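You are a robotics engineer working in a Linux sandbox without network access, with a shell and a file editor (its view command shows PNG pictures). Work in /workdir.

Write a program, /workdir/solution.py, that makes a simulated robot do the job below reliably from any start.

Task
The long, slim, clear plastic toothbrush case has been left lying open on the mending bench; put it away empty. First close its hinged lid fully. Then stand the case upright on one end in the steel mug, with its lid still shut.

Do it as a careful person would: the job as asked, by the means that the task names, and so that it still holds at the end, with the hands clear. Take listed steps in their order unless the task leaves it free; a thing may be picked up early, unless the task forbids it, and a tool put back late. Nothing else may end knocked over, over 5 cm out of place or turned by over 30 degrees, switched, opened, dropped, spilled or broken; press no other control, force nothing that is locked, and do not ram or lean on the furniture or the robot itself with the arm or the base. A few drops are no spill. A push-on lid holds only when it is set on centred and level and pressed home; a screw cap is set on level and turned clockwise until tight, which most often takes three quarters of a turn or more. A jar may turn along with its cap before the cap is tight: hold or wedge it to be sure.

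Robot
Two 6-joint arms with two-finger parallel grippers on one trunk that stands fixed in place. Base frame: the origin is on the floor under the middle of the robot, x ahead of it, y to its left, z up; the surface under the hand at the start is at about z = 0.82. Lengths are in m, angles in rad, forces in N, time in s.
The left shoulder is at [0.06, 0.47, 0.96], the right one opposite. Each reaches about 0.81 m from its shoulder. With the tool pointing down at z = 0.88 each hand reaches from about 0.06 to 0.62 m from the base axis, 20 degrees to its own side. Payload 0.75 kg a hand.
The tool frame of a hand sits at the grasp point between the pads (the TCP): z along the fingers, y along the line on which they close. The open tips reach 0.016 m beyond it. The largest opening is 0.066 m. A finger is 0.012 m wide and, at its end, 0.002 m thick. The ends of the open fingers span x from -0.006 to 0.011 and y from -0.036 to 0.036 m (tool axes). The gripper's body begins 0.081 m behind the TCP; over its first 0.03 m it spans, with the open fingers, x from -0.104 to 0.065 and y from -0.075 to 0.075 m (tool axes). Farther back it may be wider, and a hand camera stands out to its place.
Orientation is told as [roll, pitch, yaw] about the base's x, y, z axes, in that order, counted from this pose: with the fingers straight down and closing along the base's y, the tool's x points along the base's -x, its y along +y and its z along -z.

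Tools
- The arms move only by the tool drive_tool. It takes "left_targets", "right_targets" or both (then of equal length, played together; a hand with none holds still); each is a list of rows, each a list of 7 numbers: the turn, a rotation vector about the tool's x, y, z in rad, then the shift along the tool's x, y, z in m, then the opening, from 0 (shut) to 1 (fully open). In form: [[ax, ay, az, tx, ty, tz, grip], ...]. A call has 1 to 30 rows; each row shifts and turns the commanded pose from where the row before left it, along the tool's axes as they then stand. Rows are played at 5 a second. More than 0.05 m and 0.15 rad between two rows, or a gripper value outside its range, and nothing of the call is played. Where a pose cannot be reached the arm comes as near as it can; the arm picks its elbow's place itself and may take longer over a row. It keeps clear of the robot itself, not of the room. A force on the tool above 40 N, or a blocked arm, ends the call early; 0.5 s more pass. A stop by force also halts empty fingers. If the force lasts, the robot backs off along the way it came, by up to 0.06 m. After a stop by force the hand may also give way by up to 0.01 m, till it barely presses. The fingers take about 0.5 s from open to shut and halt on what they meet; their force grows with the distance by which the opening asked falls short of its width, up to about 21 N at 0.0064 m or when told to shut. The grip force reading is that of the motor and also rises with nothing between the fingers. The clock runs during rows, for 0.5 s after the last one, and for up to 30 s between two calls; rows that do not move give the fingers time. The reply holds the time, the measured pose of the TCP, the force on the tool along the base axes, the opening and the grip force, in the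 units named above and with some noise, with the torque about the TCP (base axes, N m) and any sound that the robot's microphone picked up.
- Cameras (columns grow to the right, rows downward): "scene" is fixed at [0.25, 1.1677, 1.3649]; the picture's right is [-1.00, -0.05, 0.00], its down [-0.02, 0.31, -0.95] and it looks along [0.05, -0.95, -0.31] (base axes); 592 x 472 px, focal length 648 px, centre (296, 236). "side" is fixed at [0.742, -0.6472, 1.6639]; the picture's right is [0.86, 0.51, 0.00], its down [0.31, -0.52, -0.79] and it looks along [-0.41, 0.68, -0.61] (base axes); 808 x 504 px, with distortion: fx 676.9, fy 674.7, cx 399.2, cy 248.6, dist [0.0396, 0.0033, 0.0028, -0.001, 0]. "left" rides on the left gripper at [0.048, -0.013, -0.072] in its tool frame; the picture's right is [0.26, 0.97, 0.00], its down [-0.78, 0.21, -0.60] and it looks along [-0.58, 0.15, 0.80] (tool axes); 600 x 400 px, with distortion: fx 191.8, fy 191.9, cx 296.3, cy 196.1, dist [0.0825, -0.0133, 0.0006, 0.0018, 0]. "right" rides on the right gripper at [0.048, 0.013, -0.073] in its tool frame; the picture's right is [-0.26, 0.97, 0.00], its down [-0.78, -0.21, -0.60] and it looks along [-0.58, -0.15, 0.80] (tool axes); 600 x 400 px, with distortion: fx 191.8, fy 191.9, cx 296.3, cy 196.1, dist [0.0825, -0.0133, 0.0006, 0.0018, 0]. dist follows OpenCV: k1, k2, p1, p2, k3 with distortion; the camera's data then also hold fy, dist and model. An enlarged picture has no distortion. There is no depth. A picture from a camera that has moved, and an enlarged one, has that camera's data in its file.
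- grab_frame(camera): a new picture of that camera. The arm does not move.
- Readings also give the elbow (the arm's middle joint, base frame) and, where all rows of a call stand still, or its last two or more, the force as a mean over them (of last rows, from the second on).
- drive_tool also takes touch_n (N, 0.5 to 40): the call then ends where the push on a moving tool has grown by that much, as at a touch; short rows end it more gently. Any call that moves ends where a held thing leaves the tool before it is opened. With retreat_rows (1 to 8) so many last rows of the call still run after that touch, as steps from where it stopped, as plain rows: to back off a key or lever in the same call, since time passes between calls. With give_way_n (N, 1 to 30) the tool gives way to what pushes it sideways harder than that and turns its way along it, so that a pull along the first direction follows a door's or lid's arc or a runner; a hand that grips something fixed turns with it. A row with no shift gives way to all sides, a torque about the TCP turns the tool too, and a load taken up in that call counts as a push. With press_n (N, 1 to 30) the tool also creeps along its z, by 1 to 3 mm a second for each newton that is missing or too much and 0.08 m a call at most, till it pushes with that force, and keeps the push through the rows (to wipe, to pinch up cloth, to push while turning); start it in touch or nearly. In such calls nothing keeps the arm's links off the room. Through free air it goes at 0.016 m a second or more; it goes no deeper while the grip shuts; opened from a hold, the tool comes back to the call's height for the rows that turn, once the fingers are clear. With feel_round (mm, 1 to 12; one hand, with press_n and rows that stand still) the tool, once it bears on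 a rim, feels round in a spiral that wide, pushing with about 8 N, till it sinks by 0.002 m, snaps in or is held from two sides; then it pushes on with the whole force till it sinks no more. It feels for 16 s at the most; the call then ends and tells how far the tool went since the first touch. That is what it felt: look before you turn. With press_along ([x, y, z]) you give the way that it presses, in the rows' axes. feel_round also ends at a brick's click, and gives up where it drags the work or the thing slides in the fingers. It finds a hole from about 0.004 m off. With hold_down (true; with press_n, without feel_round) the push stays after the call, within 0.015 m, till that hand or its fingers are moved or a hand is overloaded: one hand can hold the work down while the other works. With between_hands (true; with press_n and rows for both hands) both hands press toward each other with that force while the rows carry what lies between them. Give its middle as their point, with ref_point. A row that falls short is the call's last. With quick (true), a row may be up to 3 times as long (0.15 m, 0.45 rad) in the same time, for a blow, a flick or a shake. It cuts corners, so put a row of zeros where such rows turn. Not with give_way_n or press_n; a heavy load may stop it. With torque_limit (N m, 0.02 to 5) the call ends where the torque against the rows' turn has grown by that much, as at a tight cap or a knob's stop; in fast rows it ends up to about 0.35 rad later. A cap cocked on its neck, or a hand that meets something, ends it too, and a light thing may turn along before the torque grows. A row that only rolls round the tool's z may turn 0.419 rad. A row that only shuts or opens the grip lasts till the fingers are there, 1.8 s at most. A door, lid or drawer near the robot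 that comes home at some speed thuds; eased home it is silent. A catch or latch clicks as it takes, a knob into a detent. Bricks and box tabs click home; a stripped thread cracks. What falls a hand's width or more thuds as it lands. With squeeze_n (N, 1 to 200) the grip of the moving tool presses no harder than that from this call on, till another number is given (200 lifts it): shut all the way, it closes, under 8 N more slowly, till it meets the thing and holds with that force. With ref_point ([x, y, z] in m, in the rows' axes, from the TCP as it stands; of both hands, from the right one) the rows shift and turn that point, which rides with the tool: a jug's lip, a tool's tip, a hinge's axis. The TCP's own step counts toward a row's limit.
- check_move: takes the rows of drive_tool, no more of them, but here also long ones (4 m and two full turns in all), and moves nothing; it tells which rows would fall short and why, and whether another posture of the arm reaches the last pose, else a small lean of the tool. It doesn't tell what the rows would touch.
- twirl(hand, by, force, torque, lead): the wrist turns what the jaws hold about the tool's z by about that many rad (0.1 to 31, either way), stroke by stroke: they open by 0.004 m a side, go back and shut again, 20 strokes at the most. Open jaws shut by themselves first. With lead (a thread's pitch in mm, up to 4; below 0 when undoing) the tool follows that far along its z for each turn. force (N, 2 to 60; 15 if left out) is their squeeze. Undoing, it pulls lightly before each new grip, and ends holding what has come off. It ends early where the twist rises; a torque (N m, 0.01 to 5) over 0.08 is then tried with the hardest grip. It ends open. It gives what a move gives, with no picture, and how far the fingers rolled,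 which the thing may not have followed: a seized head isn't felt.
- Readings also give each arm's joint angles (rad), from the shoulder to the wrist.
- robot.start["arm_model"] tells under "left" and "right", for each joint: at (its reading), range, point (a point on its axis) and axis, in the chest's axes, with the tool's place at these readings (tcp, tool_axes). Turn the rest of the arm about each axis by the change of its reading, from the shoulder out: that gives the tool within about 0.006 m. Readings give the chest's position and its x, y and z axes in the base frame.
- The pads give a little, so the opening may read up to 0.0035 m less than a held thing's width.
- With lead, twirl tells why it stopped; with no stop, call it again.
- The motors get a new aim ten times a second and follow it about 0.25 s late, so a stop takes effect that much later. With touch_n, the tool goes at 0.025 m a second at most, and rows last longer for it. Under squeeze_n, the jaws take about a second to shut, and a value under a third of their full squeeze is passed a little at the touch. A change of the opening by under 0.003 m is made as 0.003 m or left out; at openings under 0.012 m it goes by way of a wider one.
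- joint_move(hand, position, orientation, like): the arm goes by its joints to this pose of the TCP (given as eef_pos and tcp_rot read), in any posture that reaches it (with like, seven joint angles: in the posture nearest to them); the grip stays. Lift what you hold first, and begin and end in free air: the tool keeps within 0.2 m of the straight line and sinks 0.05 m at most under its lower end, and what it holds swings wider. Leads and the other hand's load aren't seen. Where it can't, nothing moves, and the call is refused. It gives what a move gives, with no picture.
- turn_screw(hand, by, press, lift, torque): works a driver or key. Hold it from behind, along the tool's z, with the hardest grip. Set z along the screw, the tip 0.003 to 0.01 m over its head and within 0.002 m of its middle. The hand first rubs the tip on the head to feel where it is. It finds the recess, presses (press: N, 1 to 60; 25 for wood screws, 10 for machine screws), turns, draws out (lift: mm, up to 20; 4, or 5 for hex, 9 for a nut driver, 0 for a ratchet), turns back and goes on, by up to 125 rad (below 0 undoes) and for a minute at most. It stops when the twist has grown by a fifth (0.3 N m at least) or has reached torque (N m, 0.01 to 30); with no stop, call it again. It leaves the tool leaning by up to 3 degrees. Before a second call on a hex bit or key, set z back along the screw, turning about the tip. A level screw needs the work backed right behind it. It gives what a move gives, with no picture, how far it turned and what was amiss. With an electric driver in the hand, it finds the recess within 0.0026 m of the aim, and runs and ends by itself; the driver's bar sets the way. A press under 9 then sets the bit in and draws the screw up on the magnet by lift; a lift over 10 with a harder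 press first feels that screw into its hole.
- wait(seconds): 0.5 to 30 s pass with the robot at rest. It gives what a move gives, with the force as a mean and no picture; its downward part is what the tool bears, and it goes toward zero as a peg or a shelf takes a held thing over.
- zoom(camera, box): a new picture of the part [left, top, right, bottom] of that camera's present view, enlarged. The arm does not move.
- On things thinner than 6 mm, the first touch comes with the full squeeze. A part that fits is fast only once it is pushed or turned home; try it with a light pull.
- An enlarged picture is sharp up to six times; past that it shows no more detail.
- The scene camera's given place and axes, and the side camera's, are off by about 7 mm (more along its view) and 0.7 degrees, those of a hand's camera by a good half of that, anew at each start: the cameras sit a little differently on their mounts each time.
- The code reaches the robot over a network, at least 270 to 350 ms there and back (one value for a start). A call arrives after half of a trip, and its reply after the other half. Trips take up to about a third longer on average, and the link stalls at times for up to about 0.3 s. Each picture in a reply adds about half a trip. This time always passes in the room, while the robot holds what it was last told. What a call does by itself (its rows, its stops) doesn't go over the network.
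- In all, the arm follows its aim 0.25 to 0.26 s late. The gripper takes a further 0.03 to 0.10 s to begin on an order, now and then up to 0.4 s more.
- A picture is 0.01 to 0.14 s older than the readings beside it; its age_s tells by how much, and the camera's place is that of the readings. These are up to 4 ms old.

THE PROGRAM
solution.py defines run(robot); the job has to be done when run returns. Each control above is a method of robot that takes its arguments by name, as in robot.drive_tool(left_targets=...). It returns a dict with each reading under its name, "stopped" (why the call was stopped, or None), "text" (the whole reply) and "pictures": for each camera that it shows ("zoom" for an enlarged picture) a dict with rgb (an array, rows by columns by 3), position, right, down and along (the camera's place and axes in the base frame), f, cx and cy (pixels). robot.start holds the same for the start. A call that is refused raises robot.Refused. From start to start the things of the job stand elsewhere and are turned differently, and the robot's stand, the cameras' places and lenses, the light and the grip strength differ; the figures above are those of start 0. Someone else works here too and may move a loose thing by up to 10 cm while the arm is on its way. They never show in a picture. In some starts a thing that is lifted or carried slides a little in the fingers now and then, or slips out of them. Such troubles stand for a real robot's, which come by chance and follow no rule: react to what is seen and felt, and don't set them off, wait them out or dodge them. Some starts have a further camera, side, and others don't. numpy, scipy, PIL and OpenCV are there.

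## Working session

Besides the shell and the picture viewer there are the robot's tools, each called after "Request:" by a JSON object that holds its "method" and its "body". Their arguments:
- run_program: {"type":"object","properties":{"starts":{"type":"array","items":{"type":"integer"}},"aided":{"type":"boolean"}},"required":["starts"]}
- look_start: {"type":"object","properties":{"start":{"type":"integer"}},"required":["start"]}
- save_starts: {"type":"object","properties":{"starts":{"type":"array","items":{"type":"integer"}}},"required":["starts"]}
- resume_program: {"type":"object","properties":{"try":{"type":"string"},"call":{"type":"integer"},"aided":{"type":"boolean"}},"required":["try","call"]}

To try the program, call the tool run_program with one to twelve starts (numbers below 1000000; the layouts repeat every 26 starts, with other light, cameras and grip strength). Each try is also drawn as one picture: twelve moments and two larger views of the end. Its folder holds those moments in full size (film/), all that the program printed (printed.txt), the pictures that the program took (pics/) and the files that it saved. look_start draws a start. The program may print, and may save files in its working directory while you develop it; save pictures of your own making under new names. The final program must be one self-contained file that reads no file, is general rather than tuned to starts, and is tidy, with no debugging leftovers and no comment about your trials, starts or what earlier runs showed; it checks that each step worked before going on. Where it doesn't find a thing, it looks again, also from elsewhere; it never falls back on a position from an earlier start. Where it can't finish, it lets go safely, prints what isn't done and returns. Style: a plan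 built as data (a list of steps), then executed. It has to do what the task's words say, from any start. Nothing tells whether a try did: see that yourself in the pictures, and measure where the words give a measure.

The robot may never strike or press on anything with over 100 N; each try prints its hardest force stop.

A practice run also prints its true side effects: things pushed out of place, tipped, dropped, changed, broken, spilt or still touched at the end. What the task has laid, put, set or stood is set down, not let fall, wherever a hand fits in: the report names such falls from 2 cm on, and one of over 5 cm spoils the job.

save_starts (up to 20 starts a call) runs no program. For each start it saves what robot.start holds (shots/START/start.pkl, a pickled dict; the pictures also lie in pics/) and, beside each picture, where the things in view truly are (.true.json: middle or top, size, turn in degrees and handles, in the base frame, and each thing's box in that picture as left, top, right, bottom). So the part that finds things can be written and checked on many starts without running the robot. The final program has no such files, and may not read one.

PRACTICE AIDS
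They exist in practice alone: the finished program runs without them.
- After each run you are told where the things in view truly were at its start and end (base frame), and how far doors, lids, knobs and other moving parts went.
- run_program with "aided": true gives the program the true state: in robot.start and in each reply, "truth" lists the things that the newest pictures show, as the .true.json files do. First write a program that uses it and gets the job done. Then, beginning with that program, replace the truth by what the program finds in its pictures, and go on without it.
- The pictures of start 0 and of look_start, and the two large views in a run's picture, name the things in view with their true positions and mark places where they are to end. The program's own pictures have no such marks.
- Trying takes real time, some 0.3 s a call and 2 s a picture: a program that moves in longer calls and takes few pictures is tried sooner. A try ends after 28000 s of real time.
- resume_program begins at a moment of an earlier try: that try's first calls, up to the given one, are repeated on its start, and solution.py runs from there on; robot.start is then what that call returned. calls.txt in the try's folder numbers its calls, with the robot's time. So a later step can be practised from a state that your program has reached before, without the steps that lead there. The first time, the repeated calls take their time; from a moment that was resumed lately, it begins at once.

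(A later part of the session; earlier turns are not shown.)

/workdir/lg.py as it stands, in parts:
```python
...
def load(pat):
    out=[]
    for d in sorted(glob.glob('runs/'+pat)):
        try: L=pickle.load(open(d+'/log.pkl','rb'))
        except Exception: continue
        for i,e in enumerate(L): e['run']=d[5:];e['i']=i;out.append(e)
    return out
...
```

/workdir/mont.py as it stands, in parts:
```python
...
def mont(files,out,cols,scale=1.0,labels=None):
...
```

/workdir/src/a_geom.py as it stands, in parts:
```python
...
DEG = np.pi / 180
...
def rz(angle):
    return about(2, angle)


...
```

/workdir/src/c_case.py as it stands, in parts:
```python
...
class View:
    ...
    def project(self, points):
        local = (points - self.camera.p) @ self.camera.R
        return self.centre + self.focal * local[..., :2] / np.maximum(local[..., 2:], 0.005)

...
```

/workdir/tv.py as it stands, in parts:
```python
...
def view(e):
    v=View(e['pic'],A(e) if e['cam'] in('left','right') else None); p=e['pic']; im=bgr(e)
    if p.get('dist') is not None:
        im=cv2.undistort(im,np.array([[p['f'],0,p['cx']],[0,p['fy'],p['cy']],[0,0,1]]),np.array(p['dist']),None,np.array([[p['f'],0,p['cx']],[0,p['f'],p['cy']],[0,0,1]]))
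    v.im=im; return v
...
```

```bash
cd /workdir; cat src/e_job.py src/x_dev.py; cat lg.py tv.py t.py mont.py summ.py; ls runs
```

```text
# ---------------------------------------------------------------- the job

def parking(arm):
    side = np.sign(arm.kin.shoulder[1])
    return Pose([0.21, 0.3 * side, 1.14], rz(-30 * DEG * side) @ ry(-28 * DEG) @ TOOL_DOWN)


class Job:
    def __init__(self, robot):
        self.robot = robot
        self.arms = [Arm(robot, name) for name in ("left", "right")]
        self.planner = Planner(self.arms)
        self.arm = self.case = self.hold = self.spot = self.grip = None

    def go(self, arm, pose, load=None):
        if self.arm not in (None, arm):
            self.go(self.arm, parking(self.arm))
        self.arm = arm
        arm.follow(self.planner.route(arm, pose, load))

    def unfold_arms(self):
        for arm in sorted(self.arms, key=lambda arm: norm(arm.pose.p - parking(arm).p)):
            arm.jump(parking(arm))
            arm.set_grip(0)

    def locate(self):
        arm, pose = self.planner.view(self.case.frame.p + 0.02 * UP, self.case.yaw)
        arm.grip = 1.0
        self.go(arm, pose)
        self.case = self.see_case('look')

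    def ferry(self, grip):
        arm, lift = self.arm, LIFT * UP
        arm.line(arm.target + lift, self.spot @ grip + lift)
        arm.line(self.spot @ grip, step=0.01)
        self.case = replace(self.case, x=self.spot.p[0], y=self.spot.p[1],
                            yaw=np.arctan2(self.spot.R[1, 0], self.spot.R[0, 0]))

    def pinch(self):
        arm, self.hold, self.spot = self.planner.closing(self.case)
        above, astride = pinching(self.case, self.hold)
        arm.grip = 1.0
        self.go(arm, self.case.frame @ above)
        self.case = self.see_case('above')
        arm.line(self.case.frame @ above, self.case.frame @ astride, step=0.01)
        self.case = self.see_case('astride')
        arm.set_grip(0)
        if abs(arm.opening - self.case.flap + 0.002) > 0.004:
            raise Setback("the fingers did not catch the lid")
        frame = arm.pose @ astride.inverse()
        self.case = replace(self.case, x=frame.p[0], y=frame.p[1], z=frame.p[2])
        if self.spot:
            self.ferry(astride)

    def fold(self):
        arm, frame = self.arm, self.case.frame
        arm.line(*(frame @ pose for pose in folding(self.case, self.hold)), step=0.006)
        frame = frame @ Pose([0, -LEAD, 0])
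        self.case = replace(self.case, x=frame.p[0], y=frame.p[1], opening=55 * DEG)
        arm.set_grip(self.case.flap + 0.015)
        out, behind = leaving(self.case, self.hold)
        arm.line(frame @ out, step=0.01)
        self.see_case('out')
        arm.grip = 0.0
        arm.line(frame @ behind, step=0.01)
        self.see_case('behind')

    def press(self):
        arm = self.arm
        arm.heard = ""
        arm.line(*(self.case.frame @ pose for pose in sweeping(self.case, self.hold)), step=0.004)
        touch = arm.target
        for depth in np.arange(1, 11) * 0.003:
            if "click" in arm.heard or arm.lag[2] > 0.018:
                break
            arm.line(touch + -depth * UP, step=0.002)
        arm.line(touch + 0.03 * UP)
        if "click" not in arm.heard:
            raise Setback("the lid did not click")
        self.case = replace(self.case, opening=0.0, z=TABLE)

    def clasp(self, arm, hold):
        above, astride = gripping(hold)
        arm.grip = 1.0
        self.go(arm, self.case.frame @ above)
        self.case = self.see_case('over')
        arm.line(self.case.frame @ above, self.case.frame @ astride, step=0.01)
        self.case = self.see_case('around')
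        arm.set_grip(0)
        if abs(arm.opening - WIDTH + 0.003) > 0.005:
            raise Setback("the fingers did not catch the case")
        return astride

    def relay(self):
        takers = self.planner.takers()
        if any(np.isfinite(option[0]) for option in self.planner.taking(self.case.frame, takers)):
            return
        arm, hold, self.spot = self.planner.relaying(self.case, takers)
        self.ferry(self.clasp(arm, hold))
        arm.set_grip(JAWS)
        arm.line(backed(arm.target, 0.05))
        self.locate()

    def take(self):
        options = self.planner.taking(self.case.frame, self.planner.takers())
        arm, hold, end = self.planner.cheapest(options, "no arm can take the case to the mug")
        self.case = replace(self.case, yaw=self.case.yaw + end)
        self.grip = self.clasp(arm, hold)
        self.see_case('gripped')
        arm.line(arm.target + 0.04 * UP)

    def stand(self):
        arm = self.arm
        heading = self.planner.heading(arm, self.grip, 0.004)[1]
        over, _, _, _ = standing(self.planner.mug, heading, self.grip)
        self.go(arm, over + 0.01 * UP, self.grip.inverse())
        self.see_mug('hover')
        over, half, down, away = standing(self.planner.mug, heading, self.grip)
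        arm.line(over + -0.005 * UP, step=0.01)
        self.see_mug('hover2')
        for height in np.r_[np.arange(-0.012, -0.045, -0.005), -0.07, np.arange(-0.085, -0.13, -0.004)]:
            arm.line(over + height * UP, step=0.006)
            if height == -0.07:
                self.see_mug('half')
            if arm.lag[2] > 0.005:
                break
        self.see_mug('down')
        if height > -0.06:
            raise Setback("the case met the rim")
        arm.line(arm.target + (arm.lag[2] - 0.001) * UP)
        arm.set_grip(0.045)
        arm.set_grip(JAWS)
        arm.line(backed(arm.target, 0.08))
        self.see_mug('away')
        self.go(arm, parking(arm))
        self.see_mug('end')


def run(robot):
    job = Job(robot)
    try:
        for step in ("unfold_arms", "survey", "locate", "pinch", "fold", "press", "locate", "relay", "take", "stand"):
            job.note(step)
            getattr(job, step)()
    except Setback as setback:
        print("not done:", step, setback)
    finally:
        job.save()


import pickle, time
np.set_printoptions(precision=4, suppress=True, linewidth=200)
class DEV:
    T = {}; log = []; out = open('trace.txt', 'w')
def upd(r):
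    for t in r.get('truth') or []: DEV.T[t['name']] = t
def say(*a): DEV.out.write(' '.join(map(str, a)) + '\n'); DEV.out.flush()
I = lambda v: '[' + ' '.join('%.0f' % x for x in v) + ']'
def state():
    c = DEV.T.get('toothbrush travel case'); l = DEV.T.get('travel case lid'); m = DEV.T.get('steel mug')
    return '| %s y%s t%s lid %s mug %s' % (c['centre'], c.get('yaw'), c.get('tilt'), l and l['now'], m and m['centre'][:2]) if c else ''
_follow = Arm.follow
def follow(s, path, **k):
    try: _follow(s, path, **k)
    finally:
        r = s.reading; upd(r)
        extra = [x for x in r['text'].split('\n') if not x.startswith(('left', 'right', 'time', 'chest')) or 'reach' in x]
        say('  ', r['time'], s.name[0], len(path), I(1000 * s.pose.p), 'lag', I(1000 * s.lag), 'F', I(r[s.name + '_contact_force']), 'w', s.opening, state(), extra or '')
Arm.follow = follow
Job.note = lambda s, *a: say(*a)
Job.save = lambda s: pickle.dump(DEV.log, open('log.pkl', 'wb'))
def pic(s, cam, tag):
    q = s.robot.grab_frame(camera=cam); upd(q)
    a = [a for a in s.arms if a.name == cam]
    DEV.log.append(dict(tag=tag, cam=cam, pic=q['pictures'][cam], truth=q.get('truth'), T=dict(DEV.T), reading={k: v for k, v in (a[0].reading if a else {}).items() if k not in ('pictures', 'truth')},
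                        case=s.case and vars(s.case).copy(), mug=s.planner.mug, grip=s.grip and (s.grip.p, s.grip.R)))
    say(' pic', tag, cam)
def true_case(s):
    c = DEV.T['toothbrush travel case']; yaw = c['yaw'] * DEG; op = DEV.T['travel case lid']['now'] * DEG
    if s.case and op < 0.05 and np.cos(yaw - s.case.yaw) < 0: yaw += np.pi
    return Case(*c['centre'][:2], yaw, op)
def true_mug(s):
    m = DEV.T['steel mug']; s.planner.mug = np.array(m['centre'][:2]) + 0.023 * rz(m['yaw'] * DEG)[:2, 0]
def survey(s):
    upd(s.robot.start)
    for cam in s.robot.start['pictures']: pic(s, cam, 'survey')
    s.case = true_case(s); true_mug(s)
    b = DEV.T['toothbrush']['centre']
    s.planner.bare = lambda X: X[:, 0].min() > 0.3 and X[:, 0].max() < 0.54 and not ((abs(X[:, 0] - b[0]) < 0.03) & (abs(X[:, 1] - b[1]) < 0.11)).any()
def see_case(s, tag): pic(s, s.arm.name, tag); true_mug(s); return true_case(s)
def see_mug(s, tag): pic(s, s.arm.name, tag); true_mug(s)
Job.survey, Job.see_case, Job.see_mug = survey, see_case, see_mug
import pickle,glob,cv2,numpy as np
from mont import mont
def load(pat):
    out=[]
    for d in sorted(glob.glob('runs/'+pat)):
        try: L=pickle.load(open(d+'/log.pkl','rb'))
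        except Exception: continue
        for i,e in enumerate(L): e['run']=d[5:];e['i']=i;out.append(e)
    return out
def bgr(e): return np.ascontiguousarray(e['pic']['rgb'][...,::-1])
from lg import *
import time,sys
exec(''.join(open('src/'+f).read() for f in('a_geom.py','c_case.py')))
np.set_printoptions(precision=3,suppress=True,linewidth=200)
class A:
    def __init__(s,e):
        r,h=e['reading'],e['cam']; s.opening=r[h+'_grip_width']
        s.pose=Pose(r[h+'_eef_pos'],Rotation.from_euler('xyz',r[h+'_tcp_rot']).as_matrix()@TOOL_DOWN)
def view(e):
    v=View(e['pic'],A(e) if e['cam'] in('left','right') else None); p=e['pic']; im=bgr(e)
    if p.get('dist') is not None:
        im=cv2.undistort(im,np.array([[p['f'],0,p['cx']],[0,p['fy'],p['cy']],[0,0,1]]),np.array(p['dist']),None,np.array([[p['f'],0,p['cx']],[0,p['f'],p['cy']],[0,0,1]]))
    v.im=im; return v
def maps(v):
    im=v.im.copy().astype(float); im[...,0]+=120*v.clear; im[...,1]+=40*v.wood; im[~v.seen]=im[~v.seen]*0.8+[0,0,50]
    return np.clip(im,0,255).astype(np.uint8)
def draw(v,frames,heights,im,k=1,col=(0,255,0)):
    part,pts,n=silhouette(v,frames,heights)
    if not len(part): return
    px=v.project(Pose.stack(frames)[part].place(pts[:,None])[:,0]); off,hit=nearest_steps(v,px,n,2)
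    for p,h in zip(px,hit): cv2.circle(im,tuple(int(x) for x in((p+.5)*k-.5)*8),8,(0,int(255*min(1,2*h)),int(255*min(1,2-2*h))),-1,cv2.LINE_AA,3)
def tcase(e):
    c=e['T']['toothbrush travel case'];return Case(*c['centre'][:2],c['yaw']*DEG,e['T']['travel case lid']['now']*DEG)
def show(c): return '%.3f %.3f z%+.0f y%.0f op%.0f b%d r%.0f p%.0f'%(c.x,c.y,1000*(c.z-TABLE),wrap(c.yaw)/DEG,c.opening/DEG,c.bottom*1000,c.roll/DEG,c.pitch/DEG)
from tv import *
ims=[];lab=[]
for e in load('011_*'):
    if e['tag']=='survey' or e['tag'] in('hover','hover2','down','gripped'): continue
    v=view(e)
    if e['tag']=='look':
        F=find_cases(v,POSTURES,1); a,c=F[0]; x='| %.2f %s'%(F[1][0],show(F[1][1]))
    else:
        g=c
        if e['tag']=='out': g=Case(**e['case'])
        a,c=fit_case(v,g,0.012,(15 if e['tag'] in('out','behind') else 3)*DEG*(g.opening>0)); x=''
    print(e['run'][4:],e['tag'],show(tcase(e))[:30],'| %.2f'%a,show(c),x)
    big=v.im.copy();big[~v.seen]=big[~v.seen]*0.8+[0,0,50];draw(v,c.parts(),(c.bottom,c.flap),big); ims.append(big[:290,120:480]); lab.append(e['tag']+' %.2f '%a+show(c)[12:])
mont(ims[:20],'v/a.png',4,1,lab)
import sys,cv2,numpy as np
def mont(files,out,cols,scale=1.0,labels=None):
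    ims=[cv2.imread(f) if isinstance(f,str) else f for f in files]
    ims=[cv2.resize(i,None,fx=scale,fy=scale,interpolation=cv2.INTER_AREA if scale<1 else cv2.INTER_CUBIC) for i in ims]
    h=max(i.shape[0] for i in ims);w=max(i.shape[1] for i in ims)
    rows=(len(ims)+cols-1)//cols
    M=np.zeros((rows*h,cols*w,3),np.uint8)
    for k,i in enumerate(ims):
        r,c=divmod(k,cols)
        M[r*h:r*h+i.shape[0],c*w:c*w+i.shape[1]]=i
        if labels: cv2.putText(M,str(labels[k]),(c*w+4,r*h+16),0,0.5,(0,255,255),1)
    cv2.imwrite(out,M)
import json,glob,pickle,os
for s in sorted(int(d) for d in os.listdir('shots')):
    T={}
    for f in glob.glob(f'shots/{s}/pics/*.true.json'):
        for t in json.load(open(f))['things']: T[t['name']]=t
    st=pickle.load(open(f'shots/{s}/start.pkl','rb'))
    c=T.get('toothbrush travel case');l=T.get('travel case lid');m=T.get('steel mug');b=T.get('toothbrush')
    print(s,'case',c['centre'],c['size'],c['yaw'],'lid',l['centre'],l['axis'],l['pivot'],l['now'],l['handles'])
    print('    mug',m['centre'],m['size'],m['yaw'],'brush',b and (b['centre'],b['yaw']), list(st['pictures']), st['left_eef_pos'],st['right_eef_pos'], st['pictures']['scene']['position'])
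003_start0
004_start11
005_start11
006_start11
006_start8
007_start11
008_start11
009_start13
009_start5
009_start9
010_start11
010_start13
010_start9
011_start0
011_start12
011_start2
011_start9
```

```bash
cd /workdir; ls runs/011_start0 runs/011_start0/* | head -60; cat runs/011_start0/trace.txt | cut -c1-220
```

```text
runs/011_start0/calls.txt
runs/011_start0/film.png
runs/011_start0/log.pkl
runs/011_start0/printed.txt
runs/011_start0/solution.py
runs/011_start0/trace.txt

runs/011_start0:
calls.txt
film
film.png
log.pkl
pics
printed.txt
solution.py
trace.txt

runs/011_start0/film:
00_0s.png
01_6s.png
02_8s.png
03_8s.png
04_13s.png
05_21s.png
06_28s.png
07_33s.png
08_38s.png
09_38s.png
10_44s.png
11_45s.png

runs/011_start0/pics:
000_left.json
000_left.png
000_right.json
000_right.png
000_scene.json
000_scene.png
000_side.json
000_side.png
006_scene.json
006_scene.png
007_right.json
007_right.png
008_left.json
008_left.png
009_side.json
009_side.png
011_left.json
011_left.png
016_right.json
016_right.png
018_right.json
018_right.png
024_right.json
024_right.png
026_right.json
026_right.png
unfold_arms
   3.2 l 1 [210 299 1136] lag [-1 0 -1] F [3 -2 4] w 0.0 | [0.387, 0.029, 0.831] y83.0 t0 lid 110.0 mug [0.432, 0.257] 
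   7.4 r 1 [210 -297 1135] lag [0 -1 -1] F [4 2 4] w 0.0 | [0.387, 0.029, 0.831] y83.0 t0 lid 110.0 mug [0.432, 0.257] 
survey
 pic survey scene
 pic survey right
 pic survey left
 pic survey side
locate
   12.7 l 13 [394 87 943] lag [-0 0 1] F [-13 13 -2] w 0.0659 | [0.387, 0.029, 0.831] y83.0 t0 lid 110.0 mug [0.432, 0.257] 
 pic look left
pinch
   17.0 l 13 [211 300 1140] lag [1 -0 -0] F [7 -6 8] w 0.0659 | [0.387, 0.029, 0.831] y83.0 t0 lid 110.0 mug [0.432, 0.257] 
   20.6 r 14 [341 -15 910] lag [0 -1 1] F [-10 -13 1] w 0.0659 | [0.387, 0.029, 0.831] y83.0 t0 lid 110.0 mug [0.432, 0.257] 
 pic above right
   22.9 r 5 [353 -15 871] lag [0 0 0] F [1 3 6] w 0.0659 | [0.387, 0.029, 0.831] y83.0 t0 lid 110.0 mug [0.432, 0.257] 
 pic astride right
   24.8 r 1 [353 -16 869] lag [0 -1 -2] F [-1 2 4] w 0.0086 | [0.394, 0.029, 0.832] y84.0 t1 lid 109.3 mug [0.432, 0.257] 
fold
   28.0 r 12 [398 -21 869] lag [0 -0 3] F [-22 -15 3] w 0.0084 | [0.41, 0.026, 0.831] y84.0 t0 lid 51.9 mug [0.432, 0.257] 
   29.2 r 1 [398 -22 869] lag [1 -0 2] F [-18 -12 4] w 0.0254 | [0.41, 0.026, 0.831] y84.0 t0 lid 51.8 mug [0.432, 0.257] 
   30.8 r 4 [420 -25 890] lag [1 -1 1] F [-25 -17 3] w 0.0254 | [0.41, 0.026, 0.831] y84.0 t0 lid 51.8 mug [0.432, 0.257] 
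 pic out right
   32.7 r 3 [397 -21 899] lag [0 -0 -5] F [26 18 -5] w 0.0 | [0.403, 0.026, 0.831] y81.0 t0 lid 42.9 mug [0.432, 0.257] 
 pic behind right
press
   38.1 r 20 [413 -19 874] lag [-2 4 7] F [19 16 3] w 0.0 | [0.411, 0.028, 0.831] y83.0 t0 lid 5.4 mug [0.432, 0.257] 
   39.3 r 2 [413 -19 873] lag [-1 4 9] F [8 4 14] w 0.0 | [0.412, 0.028, 0.831] y83.0 t0 lid 4.6 mug [0.432, 0.257] 
   40.5 r 2 [414 -19 873] lag [-1 4 12] F [-6 -6 13] w 0.0 | [0.412, 0.029, 0.831] y83.0 t0 lid 4.7 mug [0.432, 0.257] 
   41.8 r 2 [414 -19 873] lag [-1 4 15] F [-4 -4 15] w 0.0 | [0.412, 0.029, 0.831] y83.0 t0 lid 4.7 mug [0.432, 0.257] 
   43.0 r 2 [414 -19 873] lag [-1 5 18] F [-14 -13 16] w 0.0 | [0.412, 0.029, 0.831] y83.0 t0 lid 4.2 mug [0.432, 0.257] 
   44.4 r 3 [414 -22 892] lag [-1 2 -4] F [1 2 -9] w 0.0 | [0.412, 0.029, 0.831] y83.0 t0 lid 6.2 mug [0.432, 0.257] 
```

```bash
cd /workdir; time python t.py
```

```text
start0 look 0.387 0.029 z+0 y83 op110 b22  | 0.77 0.384 0.036 z-3 y78 op112 b22 r-1 p-2 | 0.66 0.385 0.035 z-16 y78 op0 b22 r-1 p-1
start0 above 0.387 0.029 z+0 y83 op110 b22  | 0.96 0.390 0.035 z+3 y83 op112 b22 r-1 p-0 
start0 astride 0.387 0.029 z+0 y83 op110 b22  | 0.79 0.389 0.032 z+3 y83 op110 b22 r-2 p-0 
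start0 out 0.410 0.026 z+0 y84 op52 b22 r | 0.64 0.412 0.028 z+2 y85 op53 b22 r-0 p-0 
start0 behind 0.403 0.026 z+0 y81 op43 b22 r | 0.97 0.404 0.032 z-1 y82 op53 b22 r-2 p-0 
start12 look 0.435 0.080 z+0 y132 op110 b22 | 0.76 0.431 0.080 z+3 y132 op109 b22 r-0 p-0 | 0.64 0.431 0.079 z-9 y132 op0 b22 r0 p0
start12 above 0.435 0.080 z+0 y132 op110 b22 | 0.93 0.426 0.084 z+4 y132 op108 b22 r0 p-1 
start12 astride 0.382 0.148 z+0 y139 op110 b22 | -0.39 0.420 0.080 z+7 y137 op108 b22 r1 p2 
start12 out 0.382 0.073 z+0 y133 op64 b22  | -0.21 0.439 0.018 z+3 y133 op68 b22 r-0 p2 
start12 behind 0.379 0.070 z+0 y131 op64 b22  | 0.60 0.435 0.014 z+3 y131 op67 b22 r-0 p1 
start12 look 0.377 0.063 z+0 y131 op-0 b22  | 0.93 0.384 0.061 z-11 y131 op21 b11 r1 p-0 | 0.93 0.377 0.057 z-7 y-50 op12 b11 r2 p0
start12 over 0.377 0.063 z+0 y131 op-0 b22  | 0.92 0.383 0.067 z-4 y131 op20 b11 r3 p-1 
start12 around 0.377 0.063 z+0 y131 op-0 b22  | 0.74 0.381 0.070 z-4 y132 op19 b11 r3 p0 
start2 look 0.444 -0.057 z+0 y-132 op110 b | 0.80 0.450 -0.055 z-3 y-130 op105 b22 r-2 p-1 | 0.79 0.451 -0.054 z-7 y50 op0 b22 r-2 p1
start2 above 0.444 -0.057 z+0 y-132 op110 b | 0.90 0.448 -0.055 z-4 y-130 op106 b22 r-2 p-1 
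start2 astride 0.444 -0.057 z+0 y-132 op110 b | 0.88 0.448 -0.054 z-5 y-130 op107 b22 r-1 p-1 
start2 out 0.429 -0.043 z+0 y-135 op55 b2 | 0.58 0.440 -0.041 z-2 y-132 op57 b22 r-0 p1 
start2 behind 0.429 -0.043 z+0 y-135 op55 b2 | 0.82 0.438 -0.042 z-5 y-133 op59 b22 r-0 p-1 
start9 look 0.434 -0.227 z+0 y20 op110 b22 | 0.76 0.428 -0.201 z-14 y17 op0 b22 r2 p0 | 0.75 0.428 -0.200 z-12 y-162 op124 b22 r-0 p-2
start9 above 0.434 -0.227 z+0 y20 op110 b22 | -0.71 0.425 -0.198 z-15 y18 op0 b22 r2 p0 
start9 astride 0.404 -0.228 z+0 y17 op110 b22 | 0.29 0.418 -0.203 z-18 y15 op0 b22 r0 p1 
start9 out 0.417 -0.261 z+0 y17 op54 b22  | 0.80 0.419 -0.254 z-0 y17 op61 b22 r-0 p3 
start9 behind 0.417 -0.261 z+0 y17 op54 b22  | 0.63 0.420 -0.256 z-0 y17 op61 b22 r-0 p2 
start9 look 0.421 -0.266 z+0 y17 op-0 b22  | 0.96 0.419 -0.272 z-4 y15 op0 b22 r-1 p0 | 0.92 0.420 -0.278 z-9 y15 op23 b11 r1 p1
start9 over 0.421 -0.266 z+0 y17 op-0 b22  | 0.99 0.419 -0.269 z-0 y15 op0 b22 r-1 p1 
start9 around 0.421 -0.266 z+0 y17 op-0 b22  | 0.91 0.424 -0.267 z-0 y15 op0 b22 r-0 p1 
start9 look 0.387 -0.099 z+0 y-58 op-0 b22 | 0.99 0.389 -0.107 z+0 y121 op0 b22 r1 p1 | 0.95 0.388 -0.109 z-8 y-59 op25 b22 r2 p-0
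start9 over 0.387 -0.099 z+0 y-58 op-0 b22 | 0.99 0.387 -0.111 z-4 y119 op0 b22 r-2 p0 
start9 around 0.387 -0.099 z+0 y-58 op-0 b22 | 0.86 0.384 -0.111 z-3 y119 op0 b22 r-2 p-0 
real	0m15.878s
user	0m13.992s
sys	0m0.495s
```

View /workdir/v/a.png

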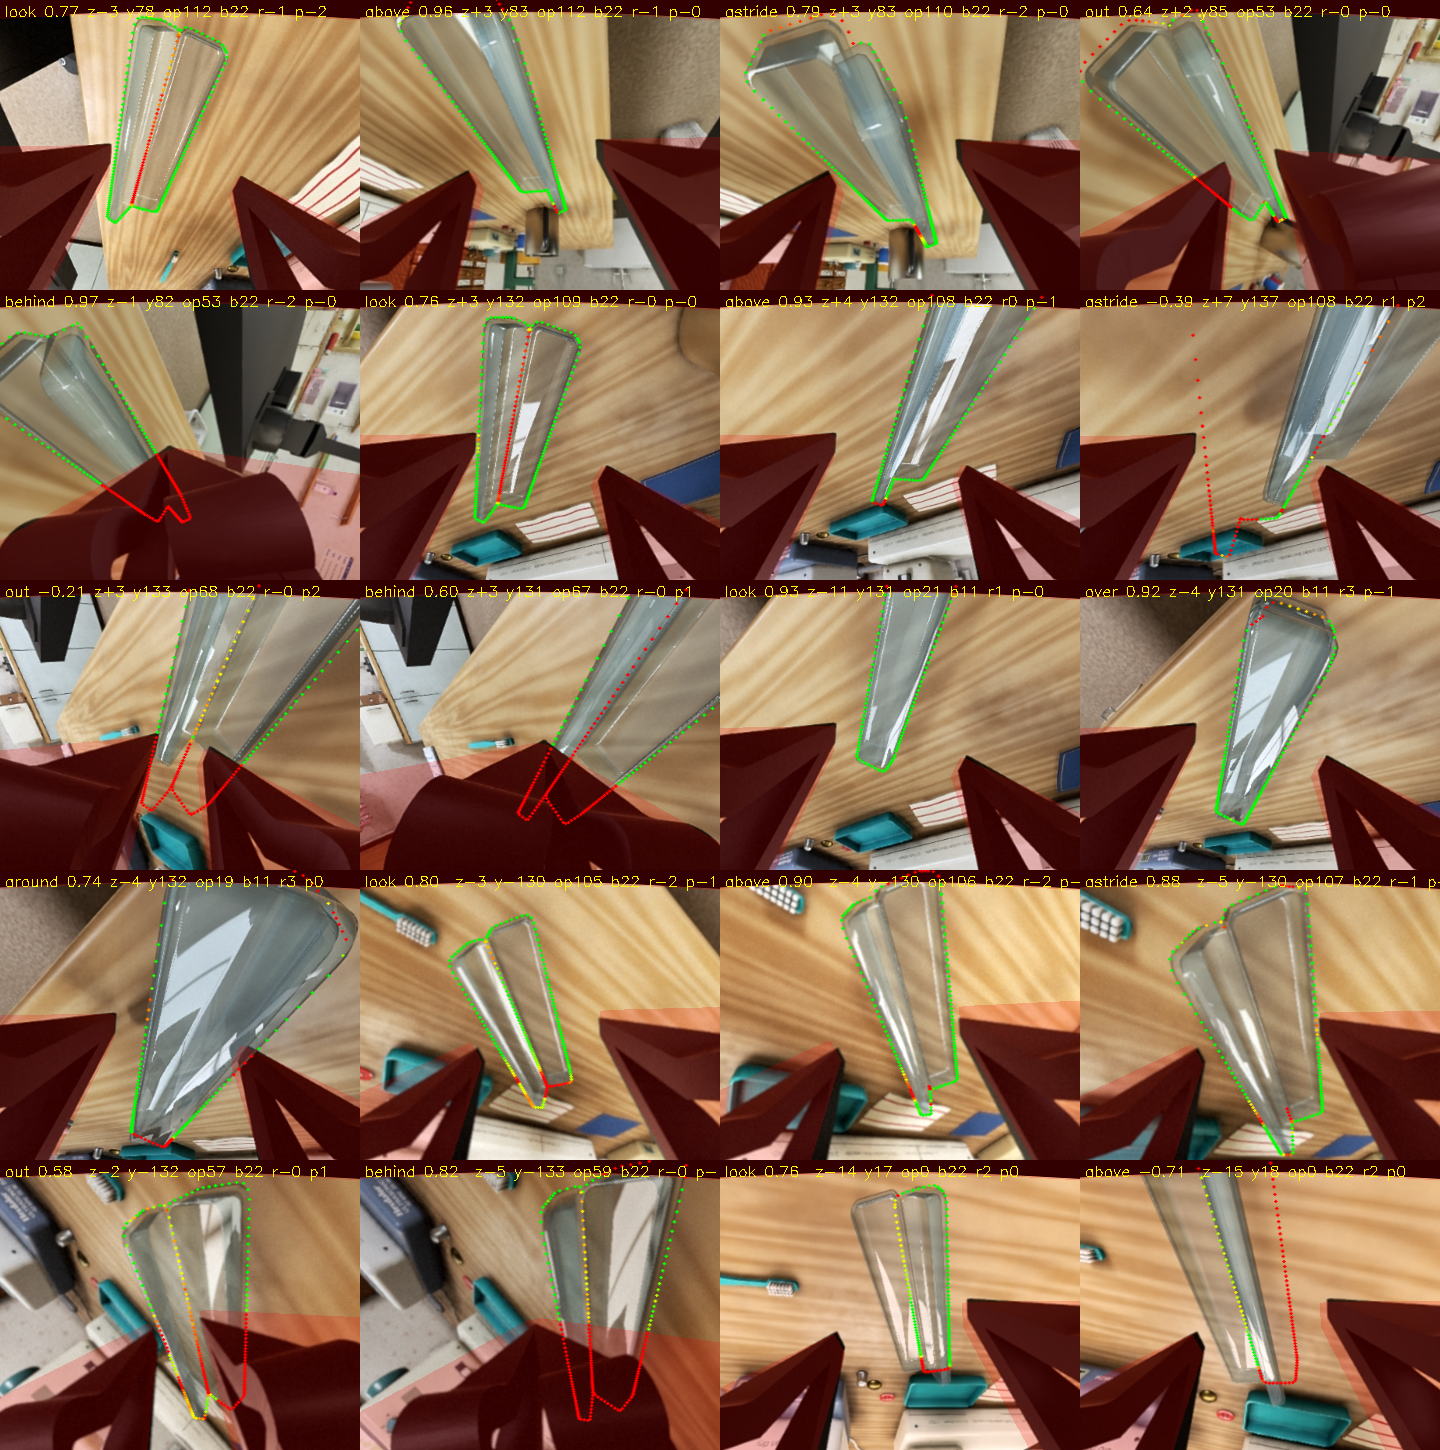

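```bash
cd /workdir; cat > t2.py <<'E'
from tv import *
ims=[];lab=[]
for e in load('011_*'):
    if e['tag']!='survey': continue
    v=view(e); m=e['T']['steel mug']; c=np.array(m['centre'][:2])+0.023*rz(m['yaw']*DEG)[:2,0]
    P=np.array([*c,0.88]); px=v.project(P); d=(P-v.camera.p)@v.camera.R[:,2]; r=int(0.11*v.focal/d)
    if d<0.05 or not(0<px[0]<v.im.shape[1] and 0<px[1]<v.im.shape[0]): continue
    crop=cv2.getRectSubPix(v.im,(2*r,2*r),tuple(map(float,px))); ims.append(cv2.resize(crop,(260,260),interpolation=cv2.INTER_CUBIC)); lab.append('%s %s %d'%(e['run'][9:],e['cam'],r))
mont(ims,'v/a.png',5,1,lab)
ims=[];lab=[]
for e in load('011_*'):
    if e['tag'] in('hover','hover2','down','gripped','half'): ims.append(view(e).im); lab.append(e['run']+e['tag'])
mont(ims,'v/b.png',3,0.8,lab)
E
python t2.py
```

```text
(no output)
```

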